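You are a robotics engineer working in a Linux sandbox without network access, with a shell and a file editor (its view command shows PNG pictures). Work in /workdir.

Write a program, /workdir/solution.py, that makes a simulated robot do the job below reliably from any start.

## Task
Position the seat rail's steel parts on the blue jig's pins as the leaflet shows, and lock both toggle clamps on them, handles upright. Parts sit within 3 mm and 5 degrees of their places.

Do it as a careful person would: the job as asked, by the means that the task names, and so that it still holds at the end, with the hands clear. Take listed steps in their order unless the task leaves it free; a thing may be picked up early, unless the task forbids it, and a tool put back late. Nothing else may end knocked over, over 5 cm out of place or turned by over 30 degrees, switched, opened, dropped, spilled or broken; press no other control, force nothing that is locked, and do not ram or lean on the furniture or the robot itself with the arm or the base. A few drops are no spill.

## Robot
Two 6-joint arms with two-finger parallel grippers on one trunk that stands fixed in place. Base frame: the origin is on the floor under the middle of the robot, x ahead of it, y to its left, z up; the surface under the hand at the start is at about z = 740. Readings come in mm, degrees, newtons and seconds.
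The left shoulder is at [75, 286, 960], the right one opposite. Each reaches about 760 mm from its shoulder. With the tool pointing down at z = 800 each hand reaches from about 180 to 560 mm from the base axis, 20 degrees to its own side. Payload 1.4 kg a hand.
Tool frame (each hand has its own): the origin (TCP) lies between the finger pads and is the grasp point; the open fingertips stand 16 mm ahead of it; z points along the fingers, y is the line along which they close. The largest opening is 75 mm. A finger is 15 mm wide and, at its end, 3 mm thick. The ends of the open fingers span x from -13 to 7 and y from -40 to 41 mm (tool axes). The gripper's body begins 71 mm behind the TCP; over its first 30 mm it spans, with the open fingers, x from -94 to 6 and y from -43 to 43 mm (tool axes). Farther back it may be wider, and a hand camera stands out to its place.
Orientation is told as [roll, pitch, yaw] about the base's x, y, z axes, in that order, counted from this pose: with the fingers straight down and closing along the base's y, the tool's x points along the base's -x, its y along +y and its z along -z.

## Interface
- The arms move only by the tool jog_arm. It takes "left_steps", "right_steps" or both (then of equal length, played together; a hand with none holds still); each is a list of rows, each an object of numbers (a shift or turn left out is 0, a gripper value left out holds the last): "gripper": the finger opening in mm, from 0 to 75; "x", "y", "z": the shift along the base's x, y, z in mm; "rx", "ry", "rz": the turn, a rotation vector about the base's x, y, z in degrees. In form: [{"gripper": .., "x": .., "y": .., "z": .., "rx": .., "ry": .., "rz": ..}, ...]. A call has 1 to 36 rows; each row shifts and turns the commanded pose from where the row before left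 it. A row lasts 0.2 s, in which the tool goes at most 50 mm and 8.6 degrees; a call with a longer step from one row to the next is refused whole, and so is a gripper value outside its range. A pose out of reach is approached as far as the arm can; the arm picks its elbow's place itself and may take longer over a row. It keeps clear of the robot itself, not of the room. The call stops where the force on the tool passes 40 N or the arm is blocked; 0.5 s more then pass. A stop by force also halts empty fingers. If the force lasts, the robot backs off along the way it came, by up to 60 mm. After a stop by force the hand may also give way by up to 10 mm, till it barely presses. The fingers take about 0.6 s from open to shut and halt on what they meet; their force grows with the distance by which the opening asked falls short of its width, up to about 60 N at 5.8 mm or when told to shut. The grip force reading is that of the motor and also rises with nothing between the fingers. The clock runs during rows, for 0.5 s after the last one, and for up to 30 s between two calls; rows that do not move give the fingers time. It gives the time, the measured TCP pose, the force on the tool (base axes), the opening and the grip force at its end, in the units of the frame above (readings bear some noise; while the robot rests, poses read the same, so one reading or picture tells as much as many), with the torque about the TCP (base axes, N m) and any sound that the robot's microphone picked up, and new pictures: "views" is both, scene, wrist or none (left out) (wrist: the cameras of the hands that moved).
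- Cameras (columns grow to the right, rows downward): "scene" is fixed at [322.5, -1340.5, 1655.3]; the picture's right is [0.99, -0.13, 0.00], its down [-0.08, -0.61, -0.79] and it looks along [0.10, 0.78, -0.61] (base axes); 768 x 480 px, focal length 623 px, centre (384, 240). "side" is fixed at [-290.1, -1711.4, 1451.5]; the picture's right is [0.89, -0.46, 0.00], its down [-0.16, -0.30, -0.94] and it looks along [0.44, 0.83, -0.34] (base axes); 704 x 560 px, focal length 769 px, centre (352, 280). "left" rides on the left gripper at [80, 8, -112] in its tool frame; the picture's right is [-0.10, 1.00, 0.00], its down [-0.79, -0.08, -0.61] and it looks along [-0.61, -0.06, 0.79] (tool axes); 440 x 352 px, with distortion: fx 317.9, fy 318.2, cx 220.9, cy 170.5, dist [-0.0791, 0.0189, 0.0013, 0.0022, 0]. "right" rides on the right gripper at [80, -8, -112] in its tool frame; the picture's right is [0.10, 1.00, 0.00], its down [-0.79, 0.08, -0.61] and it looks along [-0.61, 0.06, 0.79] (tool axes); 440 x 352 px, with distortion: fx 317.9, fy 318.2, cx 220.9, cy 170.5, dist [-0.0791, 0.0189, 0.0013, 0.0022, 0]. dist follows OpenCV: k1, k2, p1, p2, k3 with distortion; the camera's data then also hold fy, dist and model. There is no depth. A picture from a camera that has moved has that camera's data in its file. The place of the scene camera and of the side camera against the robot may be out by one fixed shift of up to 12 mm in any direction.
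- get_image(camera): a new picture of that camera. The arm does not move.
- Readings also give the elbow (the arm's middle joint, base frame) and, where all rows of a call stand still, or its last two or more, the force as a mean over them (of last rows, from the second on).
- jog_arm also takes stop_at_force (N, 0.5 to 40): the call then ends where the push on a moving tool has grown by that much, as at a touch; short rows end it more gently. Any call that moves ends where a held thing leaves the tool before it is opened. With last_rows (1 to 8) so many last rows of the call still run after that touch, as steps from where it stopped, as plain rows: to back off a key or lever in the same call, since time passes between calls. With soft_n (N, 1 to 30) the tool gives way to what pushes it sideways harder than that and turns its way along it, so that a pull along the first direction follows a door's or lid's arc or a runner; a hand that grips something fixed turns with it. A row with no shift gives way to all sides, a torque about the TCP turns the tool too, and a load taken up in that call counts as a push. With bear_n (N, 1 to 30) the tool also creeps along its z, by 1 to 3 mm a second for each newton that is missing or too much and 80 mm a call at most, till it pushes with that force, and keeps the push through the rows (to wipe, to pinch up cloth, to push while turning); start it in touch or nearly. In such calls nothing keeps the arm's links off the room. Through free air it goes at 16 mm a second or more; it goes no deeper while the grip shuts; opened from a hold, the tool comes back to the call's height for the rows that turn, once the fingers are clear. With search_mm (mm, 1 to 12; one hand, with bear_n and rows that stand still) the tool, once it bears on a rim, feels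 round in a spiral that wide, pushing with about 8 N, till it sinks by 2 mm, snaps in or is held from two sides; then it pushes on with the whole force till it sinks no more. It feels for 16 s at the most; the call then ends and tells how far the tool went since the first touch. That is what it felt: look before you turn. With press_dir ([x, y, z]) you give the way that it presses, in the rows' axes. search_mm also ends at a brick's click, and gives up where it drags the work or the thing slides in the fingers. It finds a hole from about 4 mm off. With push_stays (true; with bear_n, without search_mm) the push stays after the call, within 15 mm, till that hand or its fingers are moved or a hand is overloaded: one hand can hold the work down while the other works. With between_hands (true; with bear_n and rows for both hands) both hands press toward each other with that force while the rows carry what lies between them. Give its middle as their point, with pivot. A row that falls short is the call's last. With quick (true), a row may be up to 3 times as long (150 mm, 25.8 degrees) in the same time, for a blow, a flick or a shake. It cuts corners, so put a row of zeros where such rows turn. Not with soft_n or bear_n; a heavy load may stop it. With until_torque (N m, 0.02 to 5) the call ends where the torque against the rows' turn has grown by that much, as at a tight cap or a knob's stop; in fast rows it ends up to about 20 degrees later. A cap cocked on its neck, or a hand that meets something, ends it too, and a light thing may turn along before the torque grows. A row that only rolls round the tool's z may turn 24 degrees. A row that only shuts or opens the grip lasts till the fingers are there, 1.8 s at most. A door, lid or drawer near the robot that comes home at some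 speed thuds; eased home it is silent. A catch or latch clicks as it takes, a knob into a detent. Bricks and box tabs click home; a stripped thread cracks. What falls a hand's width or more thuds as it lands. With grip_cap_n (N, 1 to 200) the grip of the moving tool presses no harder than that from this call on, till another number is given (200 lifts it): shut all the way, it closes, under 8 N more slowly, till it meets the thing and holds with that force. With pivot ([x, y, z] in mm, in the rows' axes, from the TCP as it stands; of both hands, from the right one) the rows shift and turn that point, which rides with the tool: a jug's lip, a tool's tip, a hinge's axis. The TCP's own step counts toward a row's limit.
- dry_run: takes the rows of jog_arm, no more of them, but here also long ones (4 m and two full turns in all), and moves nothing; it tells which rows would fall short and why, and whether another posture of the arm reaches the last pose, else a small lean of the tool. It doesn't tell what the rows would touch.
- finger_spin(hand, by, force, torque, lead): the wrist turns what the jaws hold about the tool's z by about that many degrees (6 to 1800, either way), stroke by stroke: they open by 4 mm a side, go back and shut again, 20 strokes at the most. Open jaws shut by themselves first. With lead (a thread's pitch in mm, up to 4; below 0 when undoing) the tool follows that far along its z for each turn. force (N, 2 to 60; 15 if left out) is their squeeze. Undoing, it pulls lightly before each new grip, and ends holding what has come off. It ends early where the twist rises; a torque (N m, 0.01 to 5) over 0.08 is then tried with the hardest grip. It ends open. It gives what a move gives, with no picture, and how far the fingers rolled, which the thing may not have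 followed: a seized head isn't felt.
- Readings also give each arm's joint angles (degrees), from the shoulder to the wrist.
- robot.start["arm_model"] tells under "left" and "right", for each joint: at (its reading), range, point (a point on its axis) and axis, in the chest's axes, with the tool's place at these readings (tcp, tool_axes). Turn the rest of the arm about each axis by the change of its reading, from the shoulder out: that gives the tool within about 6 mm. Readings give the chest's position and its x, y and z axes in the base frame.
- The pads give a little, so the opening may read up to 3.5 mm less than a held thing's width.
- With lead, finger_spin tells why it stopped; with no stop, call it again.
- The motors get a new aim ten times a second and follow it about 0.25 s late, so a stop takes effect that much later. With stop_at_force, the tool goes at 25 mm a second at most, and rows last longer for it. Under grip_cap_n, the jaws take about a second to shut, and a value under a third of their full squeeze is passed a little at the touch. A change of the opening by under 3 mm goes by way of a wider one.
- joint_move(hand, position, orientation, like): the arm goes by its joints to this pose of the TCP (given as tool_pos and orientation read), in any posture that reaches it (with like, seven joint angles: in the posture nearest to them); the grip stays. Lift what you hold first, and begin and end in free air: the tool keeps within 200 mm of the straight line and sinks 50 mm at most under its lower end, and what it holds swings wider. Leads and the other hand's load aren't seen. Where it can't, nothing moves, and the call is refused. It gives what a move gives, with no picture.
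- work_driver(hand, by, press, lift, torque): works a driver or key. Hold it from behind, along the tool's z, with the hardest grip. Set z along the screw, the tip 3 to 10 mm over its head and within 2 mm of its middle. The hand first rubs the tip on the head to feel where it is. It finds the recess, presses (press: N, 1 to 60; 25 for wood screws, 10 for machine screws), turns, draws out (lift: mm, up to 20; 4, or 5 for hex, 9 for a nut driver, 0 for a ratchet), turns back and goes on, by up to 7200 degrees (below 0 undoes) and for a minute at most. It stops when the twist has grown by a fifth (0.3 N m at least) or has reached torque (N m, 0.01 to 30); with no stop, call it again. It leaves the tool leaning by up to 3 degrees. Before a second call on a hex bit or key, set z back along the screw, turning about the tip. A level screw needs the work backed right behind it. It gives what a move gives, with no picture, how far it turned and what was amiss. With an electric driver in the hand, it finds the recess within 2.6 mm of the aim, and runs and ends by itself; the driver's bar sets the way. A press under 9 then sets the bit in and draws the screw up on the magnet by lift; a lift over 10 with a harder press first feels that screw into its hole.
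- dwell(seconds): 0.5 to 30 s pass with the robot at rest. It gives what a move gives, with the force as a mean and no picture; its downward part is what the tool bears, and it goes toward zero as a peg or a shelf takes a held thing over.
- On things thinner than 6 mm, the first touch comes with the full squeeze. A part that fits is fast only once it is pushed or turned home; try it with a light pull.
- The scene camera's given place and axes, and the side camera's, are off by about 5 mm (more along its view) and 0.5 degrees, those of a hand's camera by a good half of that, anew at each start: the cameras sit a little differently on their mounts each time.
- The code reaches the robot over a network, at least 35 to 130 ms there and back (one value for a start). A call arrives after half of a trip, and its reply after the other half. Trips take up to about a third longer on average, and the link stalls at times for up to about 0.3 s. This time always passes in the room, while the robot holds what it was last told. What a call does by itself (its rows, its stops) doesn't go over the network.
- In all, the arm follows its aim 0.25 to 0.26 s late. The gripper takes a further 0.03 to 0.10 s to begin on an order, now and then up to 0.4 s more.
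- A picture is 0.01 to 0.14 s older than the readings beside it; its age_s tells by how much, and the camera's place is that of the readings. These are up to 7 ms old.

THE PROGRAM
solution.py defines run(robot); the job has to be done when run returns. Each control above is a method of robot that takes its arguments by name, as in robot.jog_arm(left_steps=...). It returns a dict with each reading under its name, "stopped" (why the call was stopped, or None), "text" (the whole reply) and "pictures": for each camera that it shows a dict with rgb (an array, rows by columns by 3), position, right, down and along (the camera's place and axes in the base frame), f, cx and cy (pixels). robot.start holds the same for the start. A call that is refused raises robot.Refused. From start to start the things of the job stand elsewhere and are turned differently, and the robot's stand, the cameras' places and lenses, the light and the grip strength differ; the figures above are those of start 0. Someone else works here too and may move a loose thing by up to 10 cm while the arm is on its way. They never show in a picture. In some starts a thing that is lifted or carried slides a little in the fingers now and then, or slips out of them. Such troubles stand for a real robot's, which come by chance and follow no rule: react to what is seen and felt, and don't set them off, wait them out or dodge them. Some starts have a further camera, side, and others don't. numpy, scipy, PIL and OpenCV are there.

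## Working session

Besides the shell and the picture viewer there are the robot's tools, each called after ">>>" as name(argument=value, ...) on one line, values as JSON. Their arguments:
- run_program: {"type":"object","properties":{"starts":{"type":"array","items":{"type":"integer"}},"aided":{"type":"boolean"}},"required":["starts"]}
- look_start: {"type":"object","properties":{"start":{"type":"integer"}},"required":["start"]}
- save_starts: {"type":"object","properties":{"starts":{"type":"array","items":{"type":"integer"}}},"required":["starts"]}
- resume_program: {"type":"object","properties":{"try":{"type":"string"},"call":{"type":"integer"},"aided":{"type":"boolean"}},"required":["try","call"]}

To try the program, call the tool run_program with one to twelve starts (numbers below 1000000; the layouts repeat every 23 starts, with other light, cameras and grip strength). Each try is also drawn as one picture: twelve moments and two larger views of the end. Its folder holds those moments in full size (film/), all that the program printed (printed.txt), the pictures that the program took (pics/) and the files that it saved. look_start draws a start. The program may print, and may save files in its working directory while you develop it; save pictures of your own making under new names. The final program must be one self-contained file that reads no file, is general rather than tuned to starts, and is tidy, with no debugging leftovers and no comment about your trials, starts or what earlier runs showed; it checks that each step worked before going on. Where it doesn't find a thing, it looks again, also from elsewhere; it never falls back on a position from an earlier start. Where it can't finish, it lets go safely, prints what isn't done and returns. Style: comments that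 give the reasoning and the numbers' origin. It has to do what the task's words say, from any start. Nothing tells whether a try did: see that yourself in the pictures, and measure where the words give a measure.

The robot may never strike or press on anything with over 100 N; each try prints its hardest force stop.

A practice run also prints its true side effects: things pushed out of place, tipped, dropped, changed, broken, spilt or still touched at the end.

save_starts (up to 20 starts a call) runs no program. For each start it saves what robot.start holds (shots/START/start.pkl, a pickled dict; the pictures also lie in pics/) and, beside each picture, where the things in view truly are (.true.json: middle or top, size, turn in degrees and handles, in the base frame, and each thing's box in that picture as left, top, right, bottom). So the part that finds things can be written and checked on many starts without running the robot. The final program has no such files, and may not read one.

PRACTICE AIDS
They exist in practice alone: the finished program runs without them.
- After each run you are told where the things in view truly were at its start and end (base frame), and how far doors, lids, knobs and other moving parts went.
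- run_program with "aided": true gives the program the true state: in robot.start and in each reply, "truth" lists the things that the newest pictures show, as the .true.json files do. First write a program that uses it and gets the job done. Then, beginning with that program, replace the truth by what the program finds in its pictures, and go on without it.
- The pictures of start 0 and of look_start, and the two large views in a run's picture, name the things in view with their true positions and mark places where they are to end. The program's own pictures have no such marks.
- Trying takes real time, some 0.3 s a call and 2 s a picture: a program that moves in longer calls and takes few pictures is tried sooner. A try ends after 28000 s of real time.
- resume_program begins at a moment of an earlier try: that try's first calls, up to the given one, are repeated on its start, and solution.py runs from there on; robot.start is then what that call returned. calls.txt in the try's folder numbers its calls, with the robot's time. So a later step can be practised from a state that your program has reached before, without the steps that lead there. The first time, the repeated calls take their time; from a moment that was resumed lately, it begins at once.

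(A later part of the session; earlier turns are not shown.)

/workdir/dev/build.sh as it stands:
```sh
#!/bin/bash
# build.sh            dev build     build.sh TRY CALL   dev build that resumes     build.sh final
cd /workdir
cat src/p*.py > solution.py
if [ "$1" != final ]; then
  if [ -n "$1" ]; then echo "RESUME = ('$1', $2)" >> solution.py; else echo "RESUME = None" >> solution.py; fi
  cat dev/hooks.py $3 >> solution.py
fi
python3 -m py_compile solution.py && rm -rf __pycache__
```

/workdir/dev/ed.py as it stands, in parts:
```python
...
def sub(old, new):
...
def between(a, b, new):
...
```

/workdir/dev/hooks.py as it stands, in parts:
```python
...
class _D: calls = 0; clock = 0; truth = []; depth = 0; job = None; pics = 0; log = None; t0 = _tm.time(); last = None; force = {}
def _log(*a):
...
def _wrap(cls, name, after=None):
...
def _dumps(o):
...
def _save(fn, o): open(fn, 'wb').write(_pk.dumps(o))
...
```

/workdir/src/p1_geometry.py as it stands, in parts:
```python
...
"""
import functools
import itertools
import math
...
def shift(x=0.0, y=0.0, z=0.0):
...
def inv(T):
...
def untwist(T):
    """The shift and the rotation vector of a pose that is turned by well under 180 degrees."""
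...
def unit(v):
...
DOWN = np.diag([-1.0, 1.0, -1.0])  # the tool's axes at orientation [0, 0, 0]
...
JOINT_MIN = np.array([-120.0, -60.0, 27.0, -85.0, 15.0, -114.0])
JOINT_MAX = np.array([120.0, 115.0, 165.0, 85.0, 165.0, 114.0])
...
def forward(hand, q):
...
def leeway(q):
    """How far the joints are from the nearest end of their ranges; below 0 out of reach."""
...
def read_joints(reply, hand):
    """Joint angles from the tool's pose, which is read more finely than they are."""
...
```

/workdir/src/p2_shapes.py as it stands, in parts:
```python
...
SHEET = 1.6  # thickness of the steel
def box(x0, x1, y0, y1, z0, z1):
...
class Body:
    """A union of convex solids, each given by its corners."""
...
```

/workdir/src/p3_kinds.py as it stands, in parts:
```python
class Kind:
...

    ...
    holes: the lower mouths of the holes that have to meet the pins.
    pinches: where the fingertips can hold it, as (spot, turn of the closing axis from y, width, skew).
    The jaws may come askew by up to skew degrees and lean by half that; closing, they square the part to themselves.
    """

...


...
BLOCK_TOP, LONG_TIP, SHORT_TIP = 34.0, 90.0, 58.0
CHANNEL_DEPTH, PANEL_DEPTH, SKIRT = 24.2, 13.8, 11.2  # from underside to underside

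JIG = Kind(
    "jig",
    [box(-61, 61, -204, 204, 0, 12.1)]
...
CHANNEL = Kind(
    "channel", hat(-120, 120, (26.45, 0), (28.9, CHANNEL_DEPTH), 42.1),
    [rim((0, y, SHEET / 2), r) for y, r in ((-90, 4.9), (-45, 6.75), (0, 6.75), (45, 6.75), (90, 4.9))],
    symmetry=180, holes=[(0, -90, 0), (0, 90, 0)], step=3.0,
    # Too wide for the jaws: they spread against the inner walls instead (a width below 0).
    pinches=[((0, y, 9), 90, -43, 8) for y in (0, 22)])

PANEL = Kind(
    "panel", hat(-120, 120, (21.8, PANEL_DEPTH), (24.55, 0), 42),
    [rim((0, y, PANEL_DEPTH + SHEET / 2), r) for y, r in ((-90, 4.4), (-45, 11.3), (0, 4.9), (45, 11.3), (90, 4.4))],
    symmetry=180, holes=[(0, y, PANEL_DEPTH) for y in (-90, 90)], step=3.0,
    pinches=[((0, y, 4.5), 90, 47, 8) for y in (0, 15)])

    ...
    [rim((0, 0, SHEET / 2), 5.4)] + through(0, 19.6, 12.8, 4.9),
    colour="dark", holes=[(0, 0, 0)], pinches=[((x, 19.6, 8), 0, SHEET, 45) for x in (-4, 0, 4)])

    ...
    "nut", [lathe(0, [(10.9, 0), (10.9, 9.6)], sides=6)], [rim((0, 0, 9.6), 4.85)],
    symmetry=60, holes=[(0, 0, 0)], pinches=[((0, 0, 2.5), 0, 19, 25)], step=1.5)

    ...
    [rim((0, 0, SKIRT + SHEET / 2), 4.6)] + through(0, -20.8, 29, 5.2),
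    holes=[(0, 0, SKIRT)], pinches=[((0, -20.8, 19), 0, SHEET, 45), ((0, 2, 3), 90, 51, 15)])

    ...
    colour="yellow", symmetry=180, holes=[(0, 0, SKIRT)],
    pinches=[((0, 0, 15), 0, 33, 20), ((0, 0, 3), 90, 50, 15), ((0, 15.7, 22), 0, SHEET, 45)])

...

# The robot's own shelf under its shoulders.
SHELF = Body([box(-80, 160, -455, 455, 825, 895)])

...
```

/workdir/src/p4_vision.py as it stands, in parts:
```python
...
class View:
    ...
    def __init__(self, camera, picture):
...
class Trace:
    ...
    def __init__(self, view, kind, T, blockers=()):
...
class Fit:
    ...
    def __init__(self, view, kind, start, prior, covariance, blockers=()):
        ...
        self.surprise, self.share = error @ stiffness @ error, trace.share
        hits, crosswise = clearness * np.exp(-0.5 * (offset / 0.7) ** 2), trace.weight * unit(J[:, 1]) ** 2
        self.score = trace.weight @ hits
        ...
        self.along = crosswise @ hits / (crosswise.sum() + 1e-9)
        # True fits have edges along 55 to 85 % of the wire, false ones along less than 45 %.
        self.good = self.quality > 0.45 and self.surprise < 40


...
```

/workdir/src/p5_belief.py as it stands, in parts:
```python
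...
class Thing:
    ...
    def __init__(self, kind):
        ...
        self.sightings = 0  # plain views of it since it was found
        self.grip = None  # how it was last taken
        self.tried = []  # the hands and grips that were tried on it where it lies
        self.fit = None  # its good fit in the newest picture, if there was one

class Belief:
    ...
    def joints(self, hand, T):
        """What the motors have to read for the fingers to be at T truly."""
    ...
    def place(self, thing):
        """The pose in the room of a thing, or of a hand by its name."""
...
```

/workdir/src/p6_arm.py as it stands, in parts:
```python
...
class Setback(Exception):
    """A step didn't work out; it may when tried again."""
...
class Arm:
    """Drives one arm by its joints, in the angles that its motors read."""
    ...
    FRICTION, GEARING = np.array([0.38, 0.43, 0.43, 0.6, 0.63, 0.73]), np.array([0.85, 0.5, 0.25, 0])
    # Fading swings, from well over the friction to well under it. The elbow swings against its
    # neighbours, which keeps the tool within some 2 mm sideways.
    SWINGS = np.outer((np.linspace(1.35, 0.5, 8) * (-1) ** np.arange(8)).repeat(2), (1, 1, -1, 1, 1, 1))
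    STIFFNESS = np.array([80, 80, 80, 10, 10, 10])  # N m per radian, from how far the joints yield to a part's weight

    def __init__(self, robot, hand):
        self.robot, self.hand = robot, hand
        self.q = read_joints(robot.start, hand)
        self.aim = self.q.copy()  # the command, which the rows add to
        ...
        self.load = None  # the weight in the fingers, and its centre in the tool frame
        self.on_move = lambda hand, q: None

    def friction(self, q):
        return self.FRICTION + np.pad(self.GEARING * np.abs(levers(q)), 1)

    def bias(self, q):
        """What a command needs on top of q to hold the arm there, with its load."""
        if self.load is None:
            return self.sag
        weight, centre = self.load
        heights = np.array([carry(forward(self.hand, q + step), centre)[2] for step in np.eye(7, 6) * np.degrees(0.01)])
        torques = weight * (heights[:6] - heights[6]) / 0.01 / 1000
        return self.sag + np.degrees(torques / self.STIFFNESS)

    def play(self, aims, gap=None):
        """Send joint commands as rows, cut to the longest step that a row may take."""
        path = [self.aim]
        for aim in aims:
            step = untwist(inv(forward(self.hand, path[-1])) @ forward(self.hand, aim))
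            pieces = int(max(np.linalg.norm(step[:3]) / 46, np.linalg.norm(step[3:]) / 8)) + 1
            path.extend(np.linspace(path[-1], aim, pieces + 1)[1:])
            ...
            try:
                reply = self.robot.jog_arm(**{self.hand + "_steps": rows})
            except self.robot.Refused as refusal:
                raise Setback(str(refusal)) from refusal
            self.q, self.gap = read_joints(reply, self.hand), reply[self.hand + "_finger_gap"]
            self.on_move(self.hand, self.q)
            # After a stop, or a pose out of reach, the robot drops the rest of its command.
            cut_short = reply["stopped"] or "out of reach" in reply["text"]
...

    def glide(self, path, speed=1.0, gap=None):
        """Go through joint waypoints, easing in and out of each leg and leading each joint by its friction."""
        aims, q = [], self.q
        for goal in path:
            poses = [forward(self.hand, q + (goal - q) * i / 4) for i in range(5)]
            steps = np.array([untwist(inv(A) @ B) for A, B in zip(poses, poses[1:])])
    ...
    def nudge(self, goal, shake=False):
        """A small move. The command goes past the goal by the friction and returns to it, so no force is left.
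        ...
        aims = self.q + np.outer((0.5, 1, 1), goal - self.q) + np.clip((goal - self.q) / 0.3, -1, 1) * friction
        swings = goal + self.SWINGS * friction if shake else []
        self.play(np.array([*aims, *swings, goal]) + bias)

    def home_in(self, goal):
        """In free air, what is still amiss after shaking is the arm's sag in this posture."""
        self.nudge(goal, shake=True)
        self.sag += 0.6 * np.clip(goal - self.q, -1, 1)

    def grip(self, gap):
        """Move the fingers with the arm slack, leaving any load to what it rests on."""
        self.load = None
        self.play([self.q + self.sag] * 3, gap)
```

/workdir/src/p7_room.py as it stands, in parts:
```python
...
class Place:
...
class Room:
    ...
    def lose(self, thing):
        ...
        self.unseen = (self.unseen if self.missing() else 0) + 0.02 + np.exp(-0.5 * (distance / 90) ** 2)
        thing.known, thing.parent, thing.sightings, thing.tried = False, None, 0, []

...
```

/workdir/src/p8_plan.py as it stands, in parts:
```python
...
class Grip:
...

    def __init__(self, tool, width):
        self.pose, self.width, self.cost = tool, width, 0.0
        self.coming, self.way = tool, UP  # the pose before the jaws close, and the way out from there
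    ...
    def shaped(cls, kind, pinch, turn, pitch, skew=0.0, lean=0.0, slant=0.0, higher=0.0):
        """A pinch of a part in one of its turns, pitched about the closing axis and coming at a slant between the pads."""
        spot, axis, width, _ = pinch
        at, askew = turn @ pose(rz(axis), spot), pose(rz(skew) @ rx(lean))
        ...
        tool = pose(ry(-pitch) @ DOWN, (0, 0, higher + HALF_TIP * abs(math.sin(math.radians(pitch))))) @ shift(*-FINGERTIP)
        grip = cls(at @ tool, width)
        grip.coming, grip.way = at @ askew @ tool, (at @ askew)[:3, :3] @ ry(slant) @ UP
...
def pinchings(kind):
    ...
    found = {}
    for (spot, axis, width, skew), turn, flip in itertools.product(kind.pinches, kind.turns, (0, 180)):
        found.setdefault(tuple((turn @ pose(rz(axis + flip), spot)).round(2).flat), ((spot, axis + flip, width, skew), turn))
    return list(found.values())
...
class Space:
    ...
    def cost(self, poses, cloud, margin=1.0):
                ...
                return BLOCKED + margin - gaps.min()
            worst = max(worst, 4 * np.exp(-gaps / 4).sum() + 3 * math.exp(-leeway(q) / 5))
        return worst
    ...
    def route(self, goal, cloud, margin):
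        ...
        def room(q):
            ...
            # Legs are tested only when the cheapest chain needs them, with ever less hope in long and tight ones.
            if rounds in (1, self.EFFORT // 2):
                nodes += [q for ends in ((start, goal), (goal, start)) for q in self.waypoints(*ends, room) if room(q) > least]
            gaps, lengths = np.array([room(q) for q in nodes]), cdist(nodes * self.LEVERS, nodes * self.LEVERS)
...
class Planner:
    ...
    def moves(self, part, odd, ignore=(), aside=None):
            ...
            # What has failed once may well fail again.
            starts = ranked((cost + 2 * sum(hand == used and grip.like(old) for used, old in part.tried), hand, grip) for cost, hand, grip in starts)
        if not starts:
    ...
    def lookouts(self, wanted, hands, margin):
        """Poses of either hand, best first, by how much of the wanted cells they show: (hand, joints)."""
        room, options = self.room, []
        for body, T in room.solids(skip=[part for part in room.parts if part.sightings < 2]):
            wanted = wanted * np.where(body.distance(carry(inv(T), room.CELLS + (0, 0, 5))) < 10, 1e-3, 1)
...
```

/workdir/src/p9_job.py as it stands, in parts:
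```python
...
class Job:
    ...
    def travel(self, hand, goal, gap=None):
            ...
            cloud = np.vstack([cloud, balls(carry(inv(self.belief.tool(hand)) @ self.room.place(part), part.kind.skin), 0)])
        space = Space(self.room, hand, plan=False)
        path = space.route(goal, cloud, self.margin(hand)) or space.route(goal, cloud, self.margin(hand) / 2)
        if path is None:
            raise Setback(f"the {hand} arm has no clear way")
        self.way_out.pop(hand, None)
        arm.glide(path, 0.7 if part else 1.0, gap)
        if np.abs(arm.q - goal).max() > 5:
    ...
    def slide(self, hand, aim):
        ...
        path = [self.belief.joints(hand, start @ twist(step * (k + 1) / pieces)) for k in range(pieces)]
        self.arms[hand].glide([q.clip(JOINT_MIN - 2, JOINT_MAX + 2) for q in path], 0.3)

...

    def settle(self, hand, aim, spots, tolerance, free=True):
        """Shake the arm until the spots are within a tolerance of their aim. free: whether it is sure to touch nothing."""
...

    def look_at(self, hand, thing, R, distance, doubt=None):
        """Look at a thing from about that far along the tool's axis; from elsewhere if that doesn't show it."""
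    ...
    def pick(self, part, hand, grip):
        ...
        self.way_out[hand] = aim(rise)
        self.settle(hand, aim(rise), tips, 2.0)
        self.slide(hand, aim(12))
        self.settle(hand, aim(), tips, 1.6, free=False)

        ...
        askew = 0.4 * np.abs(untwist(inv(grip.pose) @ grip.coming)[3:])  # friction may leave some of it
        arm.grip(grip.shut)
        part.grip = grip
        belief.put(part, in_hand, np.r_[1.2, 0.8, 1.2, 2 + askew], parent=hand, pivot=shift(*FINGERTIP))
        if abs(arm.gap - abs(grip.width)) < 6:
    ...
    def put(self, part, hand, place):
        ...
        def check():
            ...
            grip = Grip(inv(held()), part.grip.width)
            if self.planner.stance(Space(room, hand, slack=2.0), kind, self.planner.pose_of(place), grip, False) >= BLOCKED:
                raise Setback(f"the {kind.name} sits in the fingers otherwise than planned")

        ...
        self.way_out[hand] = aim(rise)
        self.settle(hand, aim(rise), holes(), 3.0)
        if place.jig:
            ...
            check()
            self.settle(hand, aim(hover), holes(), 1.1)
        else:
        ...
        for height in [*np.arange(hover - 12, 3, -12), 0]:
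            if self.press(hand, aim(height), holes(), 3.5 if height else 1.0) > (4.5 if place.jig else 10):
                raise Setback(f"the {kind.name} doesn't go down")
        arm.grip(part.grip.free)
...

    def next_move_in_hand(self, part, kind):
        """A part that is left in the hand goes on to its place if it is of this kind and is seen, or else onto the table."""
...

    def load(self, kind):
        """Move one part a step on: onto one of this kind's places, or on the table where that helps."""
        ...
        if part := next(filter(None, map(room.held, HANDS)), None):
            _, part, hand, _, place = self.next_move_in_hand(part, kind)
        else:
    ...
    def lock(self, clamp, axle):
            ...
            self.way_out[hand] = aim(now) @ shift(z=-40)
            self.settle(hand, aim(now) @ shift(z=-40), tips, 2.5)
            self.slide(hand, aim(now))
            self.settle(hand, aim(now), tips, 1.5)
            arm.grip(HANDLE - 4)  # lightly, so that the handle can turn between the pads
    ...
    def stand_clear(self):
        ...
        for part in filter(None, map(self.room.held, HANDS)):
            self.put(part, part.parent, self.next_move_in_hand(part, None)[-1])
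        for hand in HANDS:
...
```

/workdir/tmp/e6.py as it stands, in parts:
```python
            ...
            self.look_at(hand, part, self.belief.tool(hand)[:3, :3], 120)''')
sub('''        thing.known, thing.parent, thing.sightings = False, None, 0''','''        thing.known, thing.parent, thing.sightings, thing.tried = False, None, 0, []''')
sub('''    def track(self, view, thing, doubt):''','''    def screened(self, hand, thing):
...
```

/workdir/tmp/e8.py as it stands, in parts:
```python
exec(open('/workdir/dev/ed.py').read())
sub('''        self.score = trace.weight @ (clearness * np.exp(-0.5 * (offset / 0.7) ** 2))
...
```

```bash
cd /workdir && cat tmp/exp3.py | head -60; grep -n "joint_move\|grip_cap" tmp/exp*.py; cat tmp/plan.py; cat dev/replay.py; cat dev/lg
```

```text
import pickle, time
np.set_printoptions(precision=2,suppress=True,linewidth=170)
def run(robot):
    rng=np.random.default_rng(int(abs(robot.start['left_tool_pos'][0])*10)); log=[]
    hand='left'; arm=Arm(robot,hand); trace=[]
    def jm(c):
        T=forward(hand,c); R=T[:3,:3]@DOWN
        o=np.degrees([math.atan2(R[2,1],R[2,2]),-math.asin(R[2,0]),math.atan2(R[1,0],R[0,0])])
        r=robot.joint_move(hand=hand,position=T[:3,3].tolist(),orientation=o.tolist())
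        arm.q=read_joints(r,hand); arm.aim=np.array(c); trace.append((np.array(c),arm.q.copy(),r['clock'],r['left_joint angles'],r['left_wrist_force']))
    arm.glide([inverse(hand,pose(DOWN,(330,330,930)))])
    for post,q in enumerate(([-3,47,75,50,90,0],[-3,57,52,62,90,0],[-3,65,35,60,90,0],[-3,68,30,55,90,0])):
        q=np.array(q,float); arm.glide([q],0.5)
        for k in range(24):
            v='PQRO'[k%4]; trace=[]
            goal=q+rng.uniform(-1,1,6)*(0.4,0.6,1,1,.5,.5); q0=arm.q.copy(); fr=arm.friction(goal); stop=None
            try:
                if v=='P': jm(goal+np.clip((goal-q0)/0.2,-1,1)*fr); jm(goal)
                if v=='Q':
                    for i,s in enumerate(np.linspace(1.4,0.6,7)): jm(goal+fr*s*(-1)**i*np.array([1,1,-1,1,1,1]))
                    jm(goal)
                if v=='R':
                    lead=0.85*fr
                    for i in range(5):
                        e=goal-arm.q; way=np.sign(e)*(np.abs(e)>0.08); c=goal+way*lead; jm(c)
                        lead=np.clip(lead+way*(goal-arm.q)+0.05*(way*(goal-arm.q)>0.08),0.3*fr,2*fr)
                    jm(goal)
                if v=='O': arm.nudge(goal,shake=True)
            except Exception as e: stop=str(e)[:100]; print(stop)
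            log.append(dict(v=v,post=post,goal=goal,q=arm.q.copy(),q0=q0,stop=stop,trace=trace,fr=fr,dp=forward(hand,arm.q)[:3,3]-forward(hand,goal)[:3,3]))
            pickle.dump(log,open('log.pkl','wb'))
tmp/exp2.py:7:    r=robot.joint_move(hand=h,position=r[h+'_tool_pos'],orientation=r[h+'_orientation'])
tmp/exp3.py:10:        r=robot.joint_move(hand=hand,position=T[:3,3].tolist(),orientation=o.tolist())
exec(open('/workdir/dev/replay.py').read())
LEAF=pickle.load(open('/workdir/tmp/leaf.pkl','rb'))
class R:
    def __init__(s,d): s.start=d
    def get_image(s,camera): return {'pictures':{camera:s.start['pictures'][camera]}}
def world(s):
    j=Job(R(pickle.load(open(f'/workdir/shots/{s}/start.pkl','rb')))); room=j.room; b=j.belief; s%=23
    b.put(room.jig,lying(*LAY[s]['jig']),[1]*6); b.put(room.leaflet,LEAF[s],[1]*6)
    for c,a in zip(room.clamps,CLAMP_AXLES): b.put(c,a@pose(rx(-88)),[1]*6,parent=room.jig)
    for k,T in truths(s): b.put(next(p for p in room.parts if p.kind is k and not p.known),T,[1]*6)
    room.note_ground()
    room.jig_views=dict.fromkeys(HANDS,5)
    return j
def gd(g):
    return f"p{-math.degrees(math.asin(g.pose[2,0])):.0f}"+('' if np.allclose(g.coming,g.pose) else 's%d,%d,%d'%(*untwist(inv(g.pose)@g.coming)[[5,3]],math.degrees(math.acos(g.way[2]))))+('w' if abs(g.width)>49 else '')
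if __name__=='__main__' and len(sys.argv)>1:
  for s in map(int,sys.argv[1:]):
    j=world(s); room=j.room; out=[]; t=time.time(); loaded=[]
    for kind,spots in STEPS:
        for it in range(10):
            if not room.vacant(kind): break
            todo=[p for p in room.loose() if p.kind is kind]; t1=time.time()
            try: c,p,h,g,pl=j.planner.next_move(todo)
            except Setback:
                for p,pl in zip(todo,room.vacant(kind)):
                    out.append(f"**{kind.name[:4]}{room.place(p)[:2,3].round()}**"); j.belief.put(p,pl.pose,[1]*6,parent=room.jig); room.loaded[p]=pl
                break
            j.belief.put(p,pl.pose,[1]*6,parent=pl.jig)
            out.append(f"{p.kind.name[:2]}{h[0].upper()}{c:.0f}{gd(g)}{'' if pl.jig else '>'}"+(f'({time.time()-t1:.0f}s)' if time.time()-t1>10 else ''))
            if pl.jig: room.loaded[p]=min(room.places[kind],key=lambda o:apart(o.pose,pl.pose))
    for c,a in zip(room.clamps,CLAMP_AXLES):
        try: h,arc=j.planner.swing(c,a); out.append(h[0].upper()); j.belief.put(c,a,[1]*6,parent=room.jig)
        except Setback: out.append('**clamp**')
    print(s,f'{time.time()-t:.0f}s',*out,flush=True)
# load the Job as it was before a picture:  job,d = state('011_start3',106)
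exec(open('/workdir/dev/env.py').read())
RESUME=None
_h=open('/workdir/dev/hooks.py').read()
exec(_h[:_h.index('_look = Room.look')]); exec(_h[_h.index('def _lenses'):_h.index('def run(robot)')])
class Stub:
    def __init__(s,d): s.d=d
    def get_image(s,camera): return {'pictures':{camera:s.d['picture']}}
def state(run,call):
    d=pickle.load(open(f'/workdir/runs/{run}/ov/{call:04d}.pkl','rb')); r=Stub(d); job=_loads(d['before'],r); _lenses(job,r); _D.truth=d['truth']
    room=job.room; things=[room.jig,room.leaflet]+room.clamps+room.parts; d['doubts']={things[i]:x for i,x in d['doubts']}
    return job,d
#!/bin/bash
# lg RUN FROM TO [exclude regex]
awk -v a=${2:-0} -v b=${3:-99999} '{ if (match($0,/^\[ *[0-9]+/)) n=substr($0,2,RLENGTH-1)+0; if (n>=a && n<=b) print }' /workdir/runs/$1/dev.txt | grep -v -E "${4:-nudge|travel|look_at|survey|slide|settle}" | sed -E 's/ \([0-9]+ calls, cpu [0-9]\.[0-9]\)//; s/sag\[.*//; s/ +/ /g; s/\[ /[/g; s/\. / /g; s/ [0-9]+s\]/]/' | cut -c1-${W:-170}
```

```bash
cd /workdir && cat tmp/exp4.py | head -60; ls runs | tail -20; grep -rn "like=" tmp/*.py | head; cat tmp/r2.py
```

```text
import pickle, time
def run(robot):
    rng=np.random.default_rng(1); log=[]; hand='right'; arm=Arm(robot,hand); T0=forward(hand,arm.q)
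    def row(A,B):
        v=np.r_[B[:3,3]-A[:3,3],np.degrees(cv2.Rodrigues((B@inv(A))[:3,:3])[0].ravel())]
        return dict(zip(("x","y","z","rx","ry","rz"),map(float,v)))
    while len(log)<450:
        T=pose(rz(rng.uniform(0,360))@ry(-rng.uniform(-30,50))@rx(rng.normal(0,5))@DOWN,(rng.uniform(170,340),rng.uniform(-620,150),rng.uniform(750,800) if len(log)%3 else rng.uniform(800,1000)))
        q=inverse(hand,T)
        if leeway(q)<2: continue
        cloud=np.vstack([carry_balls(T,hand_balls(60)),link_balls(hand,q)[12:]]); own=link_balls(hand,q)[:12]
        g=clearance(SHELF,np.eye(4),cloud); g2=(cdist(cloud[:-7,:3],own[:,:3])-own[:,3]-cloud[:-7,3:]).min()
        if not -6<min(g,g2)<30: continue
        # by way of the joints' own path to a pose farther out
        q1=inverse(hand,shift(70,0,10)@T).clip(JOINT_MIN,JOINT_MAX); qa=arm.q.copy(); qa[[0,5]]=q1[[0,5]]
        P=[T0]+[forward(hand,arm.q+(qa-arm.q)*k/3) for k in (1,2,3)]+[forward(hand,(qa+q1)/2),forward(hand,q1),T]
        try: t=robot.dry_run(right_steps=[row(A,B) for A,B in zip(P,P[1:])])['text']
        except robot.Refused as e: t='refused '+str(e)
        log.append((T,q,g,g2,t))
    pickle.dump(log,open('log.pkl','wb'))
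017_start71
018_start2
018_start25
019_start10
019_start11
019_start14
019_start15
019_start16
019_start17
019_start7
019_start8
020_start10
021_start10
022_start10
023_start15
024_start2
024_start25
025_start2
025_start25
026_start2
exec(open('/workdir/dev/replay.py').read())
import sys,glob
fs=sorted(glob.glob('/workdir/runs/01[4-9]_start*/ov/route*.pkl'))
seen=set()
for f in fs:
    try: d=pickle.load(open(f,'rb')); job=_loads(d['before'],None); sp=Space(job.room,d['hand'],plan=False)
    except Exception as e: continue
    key=(f.split('/')[3],tuple((job.belief.q[d['hand']]/4).round()))
    if key in seen: continue
    seen.add(key); n=[0]; g=sp.gaps
    def gaps(q,c): n[0]+=1; return g(q,c)
    sp.gaps=gaps
    t=time.process_time(); r=sp.route(d['goal'],d['cloud'],18 if d['margin']<20 else 45)
    q0=job.belief.q[d['hand']]
    print(f.split('/')[3],f[-8:-4],'ends',round(g(q0,d['cloud']).min()),round(g(d['goal'],d['cloud']).min()),r and [(round(np.linalg.norm((b[0]-a[0])*sp.LEVERS)),round(b[1])) for a,b in zip([(q0,0)]+r,r)],'direct',round(np.linalg.norm((d['goal']-q0)*sp.LEVERS)),n,round(time.process_time()-t,1))
```

```bash
cd /workdir && cat > tmp/e9.py <<'EOF'
exec(open('/workdir/dev/ed.py').read())
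# ---- kinds
sub("""as (spot, turn of the closing axis from y, width, skew).
    The jaws""", """as (spot, turn of the closing axis from y, width, skew, force).
    The jaws""")
sub("""CHANNEL_DEPTH, PANEL_DEPTH, SKIRT = 24.2, 13.8, 11.2  # from underside to underside
""", """CHANNEL_DEPTH, PANEL_DEPTH, SKIRT = 24.2, 13.8, 11.2  # from underside to underside
# Newtons. Sloping walls are squeezed out of a full grip: the panel's hold from about 15 to 35 N.
FIRM, GENTLE = 160.0, 23.0
""")
sub("pinches=[((0, y, 9), 90, -43, 8) for y in (0, 22)]", "pinches=[((0, y, 9), 90, -43, 8, FIRM) for y in (0, 22)]")
sub("pinches=[((0, y, 4.5), 90, 47, 8) for y in (0, 15)]", "pinches=[((0, 0, 4.5), 90, 47, 8, GENTLE)]")
sub("((x, 19.6, 8), 0, SHEET, 45)", "((x, 19.6, 8), 0, SHEET, 45, FIRM)")
sub("((0, 0, 2.5), 0, 19, 25)", "((0, 0, 2.5), 0, 19, 25, FIRM)")
sub("[((0, -20.8, 19), 0, SHEET, 45), ((0, 2, 3), 90, 51, 15)]", "[((0, -20.8, 19), 0, SHEET, 45, FIRM), ((0, 2, 3), 90, 51, 15, GENTLE)]")
sub("[((0, 0, 15), 0, 33, 20), ((0, 0, 3), 90, 50, 15), ((0, 15.7, 22), 0, SHEET, 45)]", "[((0, 0, 15), 0, 33, 20, FIRM), ((0, 0, 3), 90, 50, 15, GENTLE), ((0, 15.7, 22), 0, SHEET, 45, FIRM)]")
sub("""# The robot's own shelf under its shoulders.
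SHELF = Body([box(-80, 160, -455, 455, 825, 895)])""", """# The robot's own shelf under its shoulders, with the 8 mm that the robot itself keeps from it.
SHELF = Body([box(-88, 168, -463, 463, 817, 903)])""")
sub("""    def __init__(self, tool, width):
        self.pose, self.width, self.cost = tool, width, 0.0""", """    def __init__(self, tool, width, force=FIRM):
        self.pose, self.width, self.force, self.cost = tool, width, force, 0.0""")
sub("spot, axis, width, _ = pinch", "spot, axis, width, _, force = pinch")
sub("grip = cls(at @ tool, width)", "grip = cls(at @ tool, width, force)")
sub("""for (spot, axis, width, skew), turn, flip in""", """for (spot, axis, *rest), turn, flip in""")
sub("((spot, axis + flip, width, skew), turn))", "((spot, axis + flip, *rest), turn))")
sub("(cost + 2 * sum(hand == used", "(cost + 3 * sum(hand == used")
sub("thing.known, thing.parent, thing.sightings, thing.tried = False, None, 0, []", "thing.known, thing.parent, thing.sightings = False, None, 0")
# ---- fit
between("        hits, crosswise = clearness", "        # True fits have edges", """        hits = clearness * np.exp(-0.5 * (offset / 0.7) ** 2)
        self.quality = trace.weight @ hits / trace.weight.sum()
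        if kind in (CHANNEL, PANEL):
            # Slid along itself, a long part still meets its long edges; only its ends and holes tell.
            crosswise = trace.weight * unit(J[:, 1]) ** 2
            self.quality = min(self.quality, 0.15 + (crosswise @ hits + 2 * self.quality) / (crosswise.sum() + 2))
        self.score = self.quality * trace.weight.sum()
""")
sub("""            crosswise = trace.weight * unit(J[:, 1]) ** 2
""", """            crosswise = trace.weight * unit(J[:, :2])[:, 1] ** 2
""") if False else None
# ---- arm
between("    # Fading swings, from well", "    STIFFNESS", """    # Fading swings, from well over the friction to well under it, in two rows each.
    SWINGS = (np.linspace(1.35, 0.5, 8) * (-1) ** np.arange(8)).repeat(2)[:, None]
    SAG = np.array([0, -0.25, -0.05, -0.08, 0, 0])  # what a command usually needs on top of the joints' goal
""")
between("        self.q = read_joints(robot.start, hand)", "    def friction(self, q):", """        self.on_move = lambda hand, q: None
        self.note(robot.start)
        self.sag = self.SAG.copy()
        self.aim = self.q + self.sag  # the command, which the rows add to
        self.load = None  # the weight in the fingers, and its centre in the tool frame

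    def note(self, reply):
        self.q, self.gap = read_joints(reply, self.hand), reply[self.hand + "_finger_gap"]
        self.angles = [float(angle) for angle in reply[self.hand + "_joint angles"]]
        self.on_move(self.hand, self.q)

    def anchor(self):
        \"\"\"Make sure that the robot's command is the aim: rows only add to it, and it may have dropped some.\"\"\"
        T = forward(self.hand, self.aim)
        R = T[:3, :3] @ DOWN
        angles = np.degrees([math.atan2(R[2, 1], R[2, 2]), -math.asin(R[2, 0]), math.atan2(R[1, 0], R[0, 0])])
        with contextlib.suppress(self.robot.Refused):  # the next steps still go by what is measured
            self.note(self.robot.joint_move(hand=self.hand, position=T[:3, 3].tolist(), orientation=angles.tolist(), like=self.angles))

""")
sub("import functools\n", "import contextlib\nimport functools\n")
sub("def play(self, aims, gap=None):", "def play(self, aims, gap=None, **options):")
sub("""self.robot.jog_arm(**{self.hand + "_steps": rows})""", """self.robot.jog_arm(**{self.hand + "_steps": rows}, **options)""")
between("            self.q, self.gap = read_joints(reply, self.hand), reply[self.hand + \"_finger_gap\"]\n            self.on_move(self.hand, self.q)\n            # After", "    def glide(", """            self.note(reply)
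            self.aim = piece[-1]
            if reply["stopped"] or "out of reach" in reply["text"]:  # the robot has dropped the rest of its command
                self.aim = self.q + self.bias(self.q)
                self.anchor()
                if reply["stopped"]:
                    raise (Slip if "left the tool" in reply["stopped"] else Setback)(reply["stopped"])
                break

""")
sub("""    def glide(self, path, speed=1.0, gap=None):
        \"\"\"Go through joint waypoints, easing""", """    def glide(self, path, gap=None):
        \"\"\"Go through waypoints (joints, speed), easing""")
sub("        for goal in path:\n", "        for goal, speed in path:\n")
sub("""        swings = goal + self.SWINGS * friction if shake else []
""", """        # One joint swings against its neighbours, which keeps the tool within some 2 mm sideways.
        against = np.arange(6) == (2 if goal[2] > 45 else 3)
        swings = goal + self.SWINGS * np.where(against, -friction, friction) if shake else []
""")
sub("self.sag += 0.6 * np.clip(goal - self.q, -1, 1)", "self.sag = (self.sag + 0.3 * np.clip(goal - self.q, -1, 1)).clip(-0.7, 0.7)")
sub("    def grip(self, gap):", "    def grip(self, gap, force=FIRM):")
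sub("self.play([self.q + self.sag] * 3, gap)", "self.play([self.q + self.sag] * 5, gap, grip_cap_n=float(force))")
# ---- plan
sub("            worst = max(worst, 4 * np.exp(-gaps / 4).sum() + 3 * math.exp(-leeway(q) / 5))", """            # The straighter the elbow, the less exactly the arm comes to rest.
            worst = max(worst, 4 * np.exp(-gaps / 4).sum() + 3 * math.exp(-leeway(q) / 5) + 4 * math.exp((JOINT_MIN[2] - q[2]) / 12))""")
sub("""            if rounds in (1, self.EFFORT // 2):
""", """            if rounds in (1, self.EFFORT // 2) and not 0 < legs[0, 1][0] < 2 * self.HALT + np.linalg.norm((goal - start) * self.LEVERS):
""")
sub("""        room, options = self.room, []
        for body, T in room.solids(skip=[part for part in room.parts if part.sightings < 2]):""", """        room, options, wanted = self.room, [], wanted + 1e-9
        for body, T in room.solids(skip=[part for part in room.parts if part.sightings < 2]):""")
# ---- job
between("        space = Space(self.room, hand, plan=False)\n        path =", "        if path is None:", """        margin = self.margin(hand)
        path = Space(self.room, hand, plan=False).route(goal, cloud, margin)
""")
sub("        arm.glide(path, 0.7 if part else 1.0, gap)", """        # The slower the arm goes, the closer it keeps to its way.
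        arm.glide([(q, (0.7 if part else 1.0) * np.interp(spare, (margin - 14, margin), (0.4, 1))) for q, spare in path], gap)""")
sub("glide([q.clip(JOINT_MIN - 2, JOINT_MAX + 2) for q in path], 0.3)", "glide([(q.clip(JOINT_MIN - 2, JOINT_MAX + 2), 0.3) for q in path])")
between("    def settle(self, hand, aim, spots, tolerance, free=True):", "    def look_at(", """    def settle(self, hand, aim, spots, tolerances, free=True):
        \"\"\"Shake the arm until the spots are near their aim, across and in height. free: whether it is sure to touch nothing.\"\"\"
        arm = self.arms[hand]
        if free:
            arm.anchor()
        for leniency in (1.0, 1.2, 1.4, 1.6, 1.8):
            arm.home_in(self.belief.joints(hand, aim)) if free else arm.nudge(self.belief.joints(hand, aim), shake=True)
            if np.all(np.abs(self.miss(hand, aim, spots)) < leniency * np.array(tolerances)):
                return
        raise Setback(f"the {hand} arm won't come to rest at its aim")

    def press(self, hand, aim, spots, tolerance):
        \"\"\"Go down to an aim and tell how far above it the arm stays. Only a near miss gets a push, of some 1 N a mm.\"\"\"
        for push in (0, 2, 4, 6):
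            self.arms[hand].nudge(self.belief.joints(hand, shift(z=-push) @ aim), shake=True)
            high = self.miss(hand, aim, spots)[1]
            if high < tolerance or (push and high > 5.5):
                break
        return high

""")
sub("self.settle(hand, aim(rise), tips, 2.0)", "self.settle(hand, aim(rise), tips, (2.0, 3.5))")
sub("self.settle(hand, aim(), tips, 1.6, free=False)", "self.settle(hand, aim(), tips, (2.0, 2.3), free=False)")
sub("self.settle(hand, aim(rise), holes(), 3.0)", "self.settle(hand, aim(rise), holes(), (3.0, 4.5))")
sub("self.settle(hand, aim(hover), holes(), 1.1)", "self.settle(hand, aim(hover), holes(), (1.1, 3.0))")
sub("@ shift(z=-40), tips, 2.5)", "@ shift(z=-40), tips, (2.5, 4.0))")
sub("self.settle(hand, aim(now), tips, 1.5)", "self.settle(hand, aim(now), tips, (1.8, 2.5))")
sub("""        arm.grip(grip.shut)
        part.grip = grip
""", """        arm.grip(grip.shut, grip.force * (0.8, 1.0, 1.25)[len(part.tried) % 3])  # if one force has failed, another may hold
        part.grip, part.origin = grip, Place(lay)
""")
sub("""        self.grip = None  # how it was last taken
""", """        self.grip = self.origin = None  # how and where it was last taken
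""")
sub("""            if self.press(hand, aim(height), holes(), 3.5 if height else 1.0) > (4.5 if place.jig else 10):
""", """            high = self.press(hand, aim(height), holes(), 3.5 if height else 1.0)
            if high > 4.5 and height + high > (min(10, place.through / 2) if place.jig else 10):
""")
sub("""            if self.planner.stance(Space(room, hand, slack=2.0), kind, self.planner.pose_of(place), grip, False) >= BLOCKED:
""", """            cost = self.planner.stance(Space(room, hand, slack=2.0), kind, self.planner.pose_of(place), grip, False)
            if cost >= BLOCKED and place is not part.origin:
""")
between("    def next_move_in_hand(self, part, kind):", "    def load(self, kind):", """    def place_for(self, part, kind):
        \"\"\"A part that is left in the hand goes on toward its place if it is of this kind and is seen, else onto
        the table, or at worst back to where it was taken.\"\"\"
        onward = part.kind is kind and self.in_fingers(part, part.parent)
        moves = self.planner.moves(part, False, aside=None if onward else np.zeros((0, 4)))
        return moves[0][-1] if moves else part.origin

""")
sub("_, part, hand, _, place = self.next_move_in_hand(part, kind)", "hand, place = part.parent, self.place_for(part, kind)")
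sub("self.next_move_in_hand(part, None)[-1]", "self.place_for(part, None)")
EOF
python3 tmp/e9.py; git diff --stat 2>/dev/null | tail -1; grep -n "crosswise" src/p4*
```

```text
159:            crosswise = trace.weight * unit(J[:, 1]) ** 2
160:            self.quality = min(self.quality, 0.15 + (crosswise @ hits + 2 * self.quality) / (crosswise.sum() + 2))
```

```bash
cd /workdir && cat > tmp/e10.py <<'EOF'
exec(open('/workdir/dev/ed.py').read())
sub("unit(J[:, 1]) ** 2", "unit(J[:, :3])[:, 1] ** 2")
sub("FIRM, GENTLE = 160.0, 23.0", "FIRM, GENTLE = 200.0, 23.0")
sub("# Newtons. Sloping walls", "# Limits for the grip, in newtons. Sloping walls")
sub("grip_cap_n=float(force)", "grip_cap_n=min(force, FIRM)")
EOF
python3 tmp/e10.py
cat > dev/wraps.py <<'EOF'
for _n in ('survey', 'pick', 'put', 'back_off', 'look_at', 'lock'): _wrap(Job, _n)
_wrap(Job, 'travel', lambda s, r, hand, goal, gap=None: f"{hand} {s.belief.tool(hand)[:3,3]} q{goal.round()} off{s.arms[hand].q-goal} legs{getattr(_D,'legs',0)}")
_wrap(Job, 'settle', lambda s, r, hand, aim, spots, tol, free=True: f"tol {tol} miss {np.array(s.miss(hand,aim,spots))} sag{s.arms[hand].sag}")
_wrap(Job, 'press', lambda s, r, hand, aim, spots, tol: f"tol {tol} miss {np.array(s.miss(hand,aim,spots))}")
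_wrap(Job, 'slide', lambda s, r, hand, aim: f"miss {untwist(inv(aim)@s.belief.tool(hand))} F{np.array(_D.last[hand+'_wrist_force'])}")
_wrap(Arm, 'nudge', lambda s, r, goal, shake=False: f"{'shake ' if shake else ''}off {s.q-goal} dp {forward(s.hand,s.q)[:3,3]-forward(s.hand,goal)[:3,3]} F{np.array(_D.last[s.hand+'_wrist_force'])}")
_wrap(Arm, 'grip', lambda s, r, gap, force=200: f"{gap} cap {force:.0f} -> {s.gap} {_D.last[s.hand+'_gripper_force']}N")
_wrap(Planner, 'next_move', lambda s, r, parts: f"{s.room.place(r[1])[:3,3]} -> " + ' '.join(map(_desc, r)))
_wrap(Job, 'seated', lambda s, r, part, hand, place: f"{r} {part.kind.name} {untwist(inv(s.planner.pose_of(place)) @ s.room.place(part))}")
_route = Space.route
def _route2(s, goal, cloud, margin):
    r = _route(s, goal, cloud, margin); _D.legs = r and [round(x[1]) for x in r]
    if r is None: _log('ROUTE None', margin); _save(f'ov/route{_D.calls:04d}.pkl', dict(before=_dumps(_D.job), hand=s.hand, goal=goal, cloud=cloud, margin=margin))
    return r
Space.route = _route2
_anchor = Arm.anchor
def _anchor2(s):
    q, n = s.q, _D.calls; _anchor(s)
    if _D.calls == n or np.abs(s.q - q).max() > 0.5: _log('anchor', 'REFUSED' if _D.calls == n else s.q - q)
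Arm.anchor = _anchor2
EOF
cat dev/env.py; dev/build.sh; (OMP_NUM_THREADS=1 python3 tmp/plan.py 0 1 2 3 4 5 6 7 8 9 10 11 > tmp/o1 2>&1 &  OMP_NUM_THREADS=1 python3 tmp/plan.py 12 13 14 15 16 17 18 19 21 22 > tmp/o2 2>&1; wait); cat tmp/o1 tmp/o2
```

```text
import sys,pickle,glob,time,os,json; sys.path.insert(0,'/workdir/dev')
for f in sorted(glob.glob('/workdir/src/p*.py')): exec(compile(open(f).read(),f,'exec'))
from mont import mont
np.set_printoptions(precision=2,suppress=True,linewidth=170)
def draw(view,items,k=2,gamma=0.7,crop=None,mask=False):
    im=(255*(view.rgb/255.)**gamma).astype(np.uint8)
    if mask: im[view.mask>0]//=2
    im=cv2.resize(im,None,fx=k,fy=k,interpolation=cv2.INTER_CUBIC); allp=[]
    for kind,T,*rest in items:
        tr=Trace(view,kind,T,rest[0] if rest else ())
        if not len(tr.points): continue
        uv=(tr.at(T)[0]+.5)*k-.5; allp.append(uv)
        for u in uv: cv2.circle(im,tuple(np.rint(u*16).astype(int)),10,rest[1] if len(rest)>1 else (255,0,0),-1,cv2.LINE_AA,4)
    if crop and allp:
        c=(allp[0].min(0)+allp[0].max(0))/2; x=int(np.clip(c[0]-crop/2,0,im.shape[1]-crop)); y=int(np.clip(c[1]-crop/2,0,im.shape[0]-crop)); im=im[y:y+crop,x:x+crop]
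    return im
KIND={'deep rail channel':CHANNEL,'shallow closing panel':PANEL,'dark bulkhead':BULKHEAD,'weld nut':NUT,'seat bracket':SEAT,'belt bracket':BELT}
LAY=pickle.load(open('/workdir/tmp/layouts.pkl','rb')); LAY[20]['jig']=(588,22,45)
K2={'channel':CHANNEL,'panel':PANEL,'bulkhead':BULKHEAD,'nut':NUT,'seat':SEAT,'belt':BELT}
def truths(s):
    out=[]
    for n,x,y,yaw in LAY[s%23]['parts']:
        if n in K2: k=K2[n]; out.append((k,lying(x,y,yaw-90)@shift(0,-k.body.middle[1],0)))
    return out
def calviews(s):
    for e in pickle.load(open(f'/workdir/tmp/cal{s}.pkl','rb')):
        v=View(e['hand'],e['pic']); v.mask=e['mask']; v.cam=e['cam']; v.e=e; v.s=s; yield v
0 27s seL8p-0> chL18p10> chR8p20 buR3p20 buR3p20 nuR9p10 nuR10p30 paR3p-0 seR2p30 seR16p-22s-9,3,0w> seR2p20 beR9p-0> beR2p10 R R
1 15s chR2p-0 buR3p20 buL12p-20> buR3p20 nuR9p10 nuR9p10 paR3p-0 seR3p30 seL9p20> seR2p20 beR6p-10w R R
2 13s chR1p-0 buR9p-10 buR12p-20> buR3p20 nuR11p10 nuR11p10 paR3p-0 seR6p50 seR6p-10w beR2p-0 R R
3 15s chR1p-0 buR3p20 buR3p20 nuR10p10 nuR20p10> nuR9p10 paR3p-0 seR4p40 seL12p30> seR2p30 beR5p-10w R R
4 16s chL11p-0> chR4p-10 buR3p20 buL10p-0> buR3p20 nuR9p10 nuR13p10 paR3p-0 seR2p-0 seL19p50w> seR2p30 beR2p10 R R
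5 22s chL1p-0 buL3p20 buL10p-0> buL3p20 nuL20p-10> nuL9p10 nuR23p-20> nuL10p10 paR13p-0> paL3p-0 seL1p10 seR3p40 beL5p-0w L L
6 15s chL9p-0> chR2p-0 buR3p20 buR10p-10> buR3p20 nuR10p30 nuL20p-0> nuR10p30 paR4p-10 seR3p30 seL4p50 beR3p20 R R
7 15s chR8p20 buR3p20 buL10p-0> buR3p20 nuR22p-10> nuR10p10 nuR25p50> nuR9p10 paR3p-0 seR2p20 seR3p40 beR2p10 R R
8 27s chL6p10 buL3p20 buR29p45s-28,-30,44>(10s) buL7p-0 nuL9p10 nuL21p20> nuL10p30 paR15p-0> paL6p-10 seR2p20 seL9p10> seL2p10 beR14p-0> beL3p20 L R
9 24s chR1p-0 buR3p20 buR3p20 nuR13p30 nuL24p-18s-5,2,0> nuR9p10 paR3p-0 seR2p30 seL11p30> seR2p20 beR9p-0> beR2p10 R R
10 39s chR4p10 buR4p10 buR12p1s32,0,0(11s) nuR22p-30> nuR9p10 nuR23p-36s2,-1,1>(13s) nuR10p10 paR3p-0 seR2p-10 seL6p50 beR2p-0 R R
11 31s chR4p-0 buR3p20 buL12p40> buR3p20 nuR9p10 nuL27p-23s16,-6,2>(12s) nuR9p10 paR3p-0 seR2p30 seL9p20> seR2p20 beR2p20 R R
12 26s chL10p-0> chR3p-0 buL5p40 buL14p40> buR4p20 nuR9p10 nuL20p-0> nuR10p30 paR4p-0 seL3p40 seR12p-30> seR2p10 beR18p31s-10,-6,0w>(11s) beR3p20 L R
13 27s chR4p10 buR3p20 buL10p20> buR3p20 nuR21p-0> nuR10p10 nuR24p-31s0,0,19> nuR10p10 paR3p-0 seR3p20 seL9p-0> seR1p10 beR5p-0w R R
14 16s chR1p-0 buR4p30 buR5p-0 nuR10p10 nuR23p-30> nuR10p10 paR3p-0 seR2p30 seL16p30w> seR2p30 beR6p-10w R R
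15 17s chR1p-0 buR3p20 buL10p20> buR3p20 nuR21p-10> nuR9p10 nuR23p50> nuR9p10 paR3p-0 seR2p30 seR4p50 beR2p10 R R
16 15s chL12p-0> chR5p-10 buR3p30 buR6p10 nuR10p30 nuL21p-10> nuR10p30 paR4p-0 seR3p40 **seat[733. 117.]** beR2p20 L R
17 17s chL11p-0> chR2p-0 buR3p20 buL4p30 nuR9p10 nuR11p30 paR3p-0 seR1p10 seL9p20> seR1p10 beR9p-0w R R
18 14s chR3p-0 buR4p30 buL13p40> buR3p20 nuR11p30 nuL20p-0> nuR10p10 paR4p-0 seR4p30 seL10p40> seR2p20 beR3p20 L R
19 18s chR8p20 buL4p40 buR10p-10> buR3p20 nuR10p30 nuR11p10 paR3p-0 seL8p-0> seR1p10 seR14p30w> seR1p10 beR2p10 R R
21 17s chL13p-0> chR5p-10 buR3p20 buR5p-0 nuL22p10> nuR10p10 nuR22p30> nuR10p30 paR6p-10 seR2p20 seR2p30 beR12p-10w L R
22 92s chL15p-14s0,0,4> chL4p10 buR14p-21s-9,3,2>(31s) buR3p20 buR21p-35s-7,17,10>(17s) buR4p10 nuR11p10 nuL30p-36s4,-12,7>(16s) nuR12p30 paR15p-0> paR5p-0 seR1p10 seL2p30 beL2p10 L R
```

```bash
cd /workdir && grep -E "next_move|SETBACK" runs/019_start16/dev.txt | cut -c1-200; OMP_NUM_THREADS=1 python3 tmp/plan.py 16 39 62; python3 -c "
import pickle
L=pickle.load(open('tmp/layouts.pkl','rb'))
print(L[16]); print(L[20])"
```

```text
[  34    146s] next_move [379.4 227.6 740.2] -> 11.1 channel left grip(w-43 pitch-10) table[341.2 175.3 740. ]@36 (0 calls, cpu 3.0)
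[  56    213s] next_move [340.4 176.7 740. ] -> 2.2 channel right grip(w-43 pitch-10) jig[ 0.  0. 34.]@0 (0 calls, cpu 0.7)
[  82    329s] put SETBACK the channel doesn't go down
[ 106    402s] put SETBACK the channel doesn't go down
[ 134    486s] next_move [418.7 -41.2 739.7] -> 3.0 bulkhead right grip(w1.6 pitch20) jig[ 0.  45.  35.6]@0 (0 calls, cpu 3.5)
[ 159    572s] next_move [300.5  20.3 740. ] -> 3.6 bulkhead right grip(w1.6 pitch10) jig[  0.  -45.   35.6]@180 (0 calls, cpu 1.6)
[ 188    673s] next_move [434.4  46.  740. ] -> 8.4 nut right grip(w19 pitch20) jig[ 0.  45.  37.2]@0 (0 calls, cpu 3.1)
[ 211    750s] next_move [317.7 -72.2 740.1] -> 9.1 nut right grip(w19 pitch10) jig[  0.  -45.   37.2]@0 (0 calls, cpu 1.1)
[ 237    837s] next_move [ 385.8 -343.1  739.8] -> 4.5 panel right grip(w47 pitch-10) jig[ 0.   0.  59.8]@0 (0 calls, cpu 1.1)
[ 267    949s] next_move [ 541.  -391.5  739.7] -> 3.3 seat bracket right grip(w1.6 pitch40) jig[  0. -90.  64.]@180 (0 calls, cpu 0.9)
[ 297   1059s] next_move [738.2 122.  739. ] -> 15.8 seat bracket left grip(w1.6 pitch54 askew[0. 0. 0.] way[ 0. -0.  1.]) table[407.4  78.7 740. ]@105 (0 calls, cpu 3.6)
[ 308   1104s]   settle SETBACK the left arm won't come to rest at its aim
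[ 308   1104s] pick SETBACK the left arm won't come to rest at its aim
[ 311   1109s] next_move [738.6 122.2 738.9] -> 18.2 seat bracket left grip(w1.6 pitch54 askew[-1. -0. -1.] way[-0. -0.  1.]) table[407.4  78.7 740. ]@105 (0 calls, cpu 4.1)
[ 332   1183s] next_move [406.9  78.4 739.4] -> 4.0 seat bracket right grip(w1.6 pitch30) jig[ 0. 90. 64.]@0 (0 calls, cpu 0.6)
[ 358   1272s] next_move [ 366.5 -136.3  739.6] -> 2.3 belt bracket right grip(w33 pitch20) jig[ 0.  0. 64.]@0 (0 calls, cpu 1.6)
[ 362   1285s] pick SETBACK the belt bracket isn't where it was
[ 366   1296s] next_move [ 373.9 -192.3  739.9] -> 3.5 belt bracket right grip(w1.6 pitch20) jig[ 0.  0. 64.]@0 (0 calls, cpu 1.8)
16 24s chL12p-0> chR5p-10 buR3p30 buR6p10 nuR10p30 nuL21p-10> nuR10p30 paR4p-0 seR3p40 seL16p54s0,0,0> seR3p30 beR2p20 L R
39 25s chL12p-0> chR5p-10 buR3p30 buR6p10 nuR10p30 nuL21p-10> nuR10p30 paR4p-0 seR3p40 seL16p54s0,0,2> seR3p30 beR2p20 L R
{'jig': (np.float64(532.0), np.float64(-100.0), np.float64(0.0)), 'parts': [('channel', 375.0, 223.0, 109.0), ('panel', 379.0, -346.0, 108.0), ('bulkhead', 296.0, 15.0, -75.0), ('nut', 312.0, -76.0, -110.0), ('seat', 731.0, 113.0, -113.0), ('bulkhead', 411.0, -45.0, 178.0), ('nut', 429.0, 42.0, -172.0), ('seat', 538.0, -398.0, -31.0), ('belt', 360.0, -140.0, -180.0)]}
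{'jig': (np.float64(472.0), np.float64(-26.0), 0), 'parts': [('channel', 264.0, 256.0, 27.0), ('panel', 745.0, -328.0, 136.0), ('bulkhead', 392.0, -89.0, -21.0), ('nut', 607.0, -242.0, -110.0), ('seat', 437.0, 237.0, 101.0), ('bulkhead', 423.0, 19.0, 100.0), ('nut', 347.0, 51.0, -23.0), ('seat', 789.0, -201.0, 140.0), ('belt', 475.0, -53.0, 42.0), ('leaflet', 705.0, 293.0, -40.0)]}Traceback (most recent call last):
  File "/workdir/tmp/plan.py", line 18, in <module>
    j=world(s); room=j.room; out=[]; t=time.time(); loaded=[]
  File "/workdir/tmp/plan.py", line 7, in world
    j=Job(R(pickle.load(open(f'/workdir/shots/{s}/start.pkl','rb')))); room=j.room; b=j.belief; s%=23
                        ~~~~^^^^^^^^^^^^^^^^^^^^^^^^^^^^^^^^^^^^^^
FileNotFoundError: [Errno 2] No such file or directory: '/workdir/shots/62/start.pkl'
```

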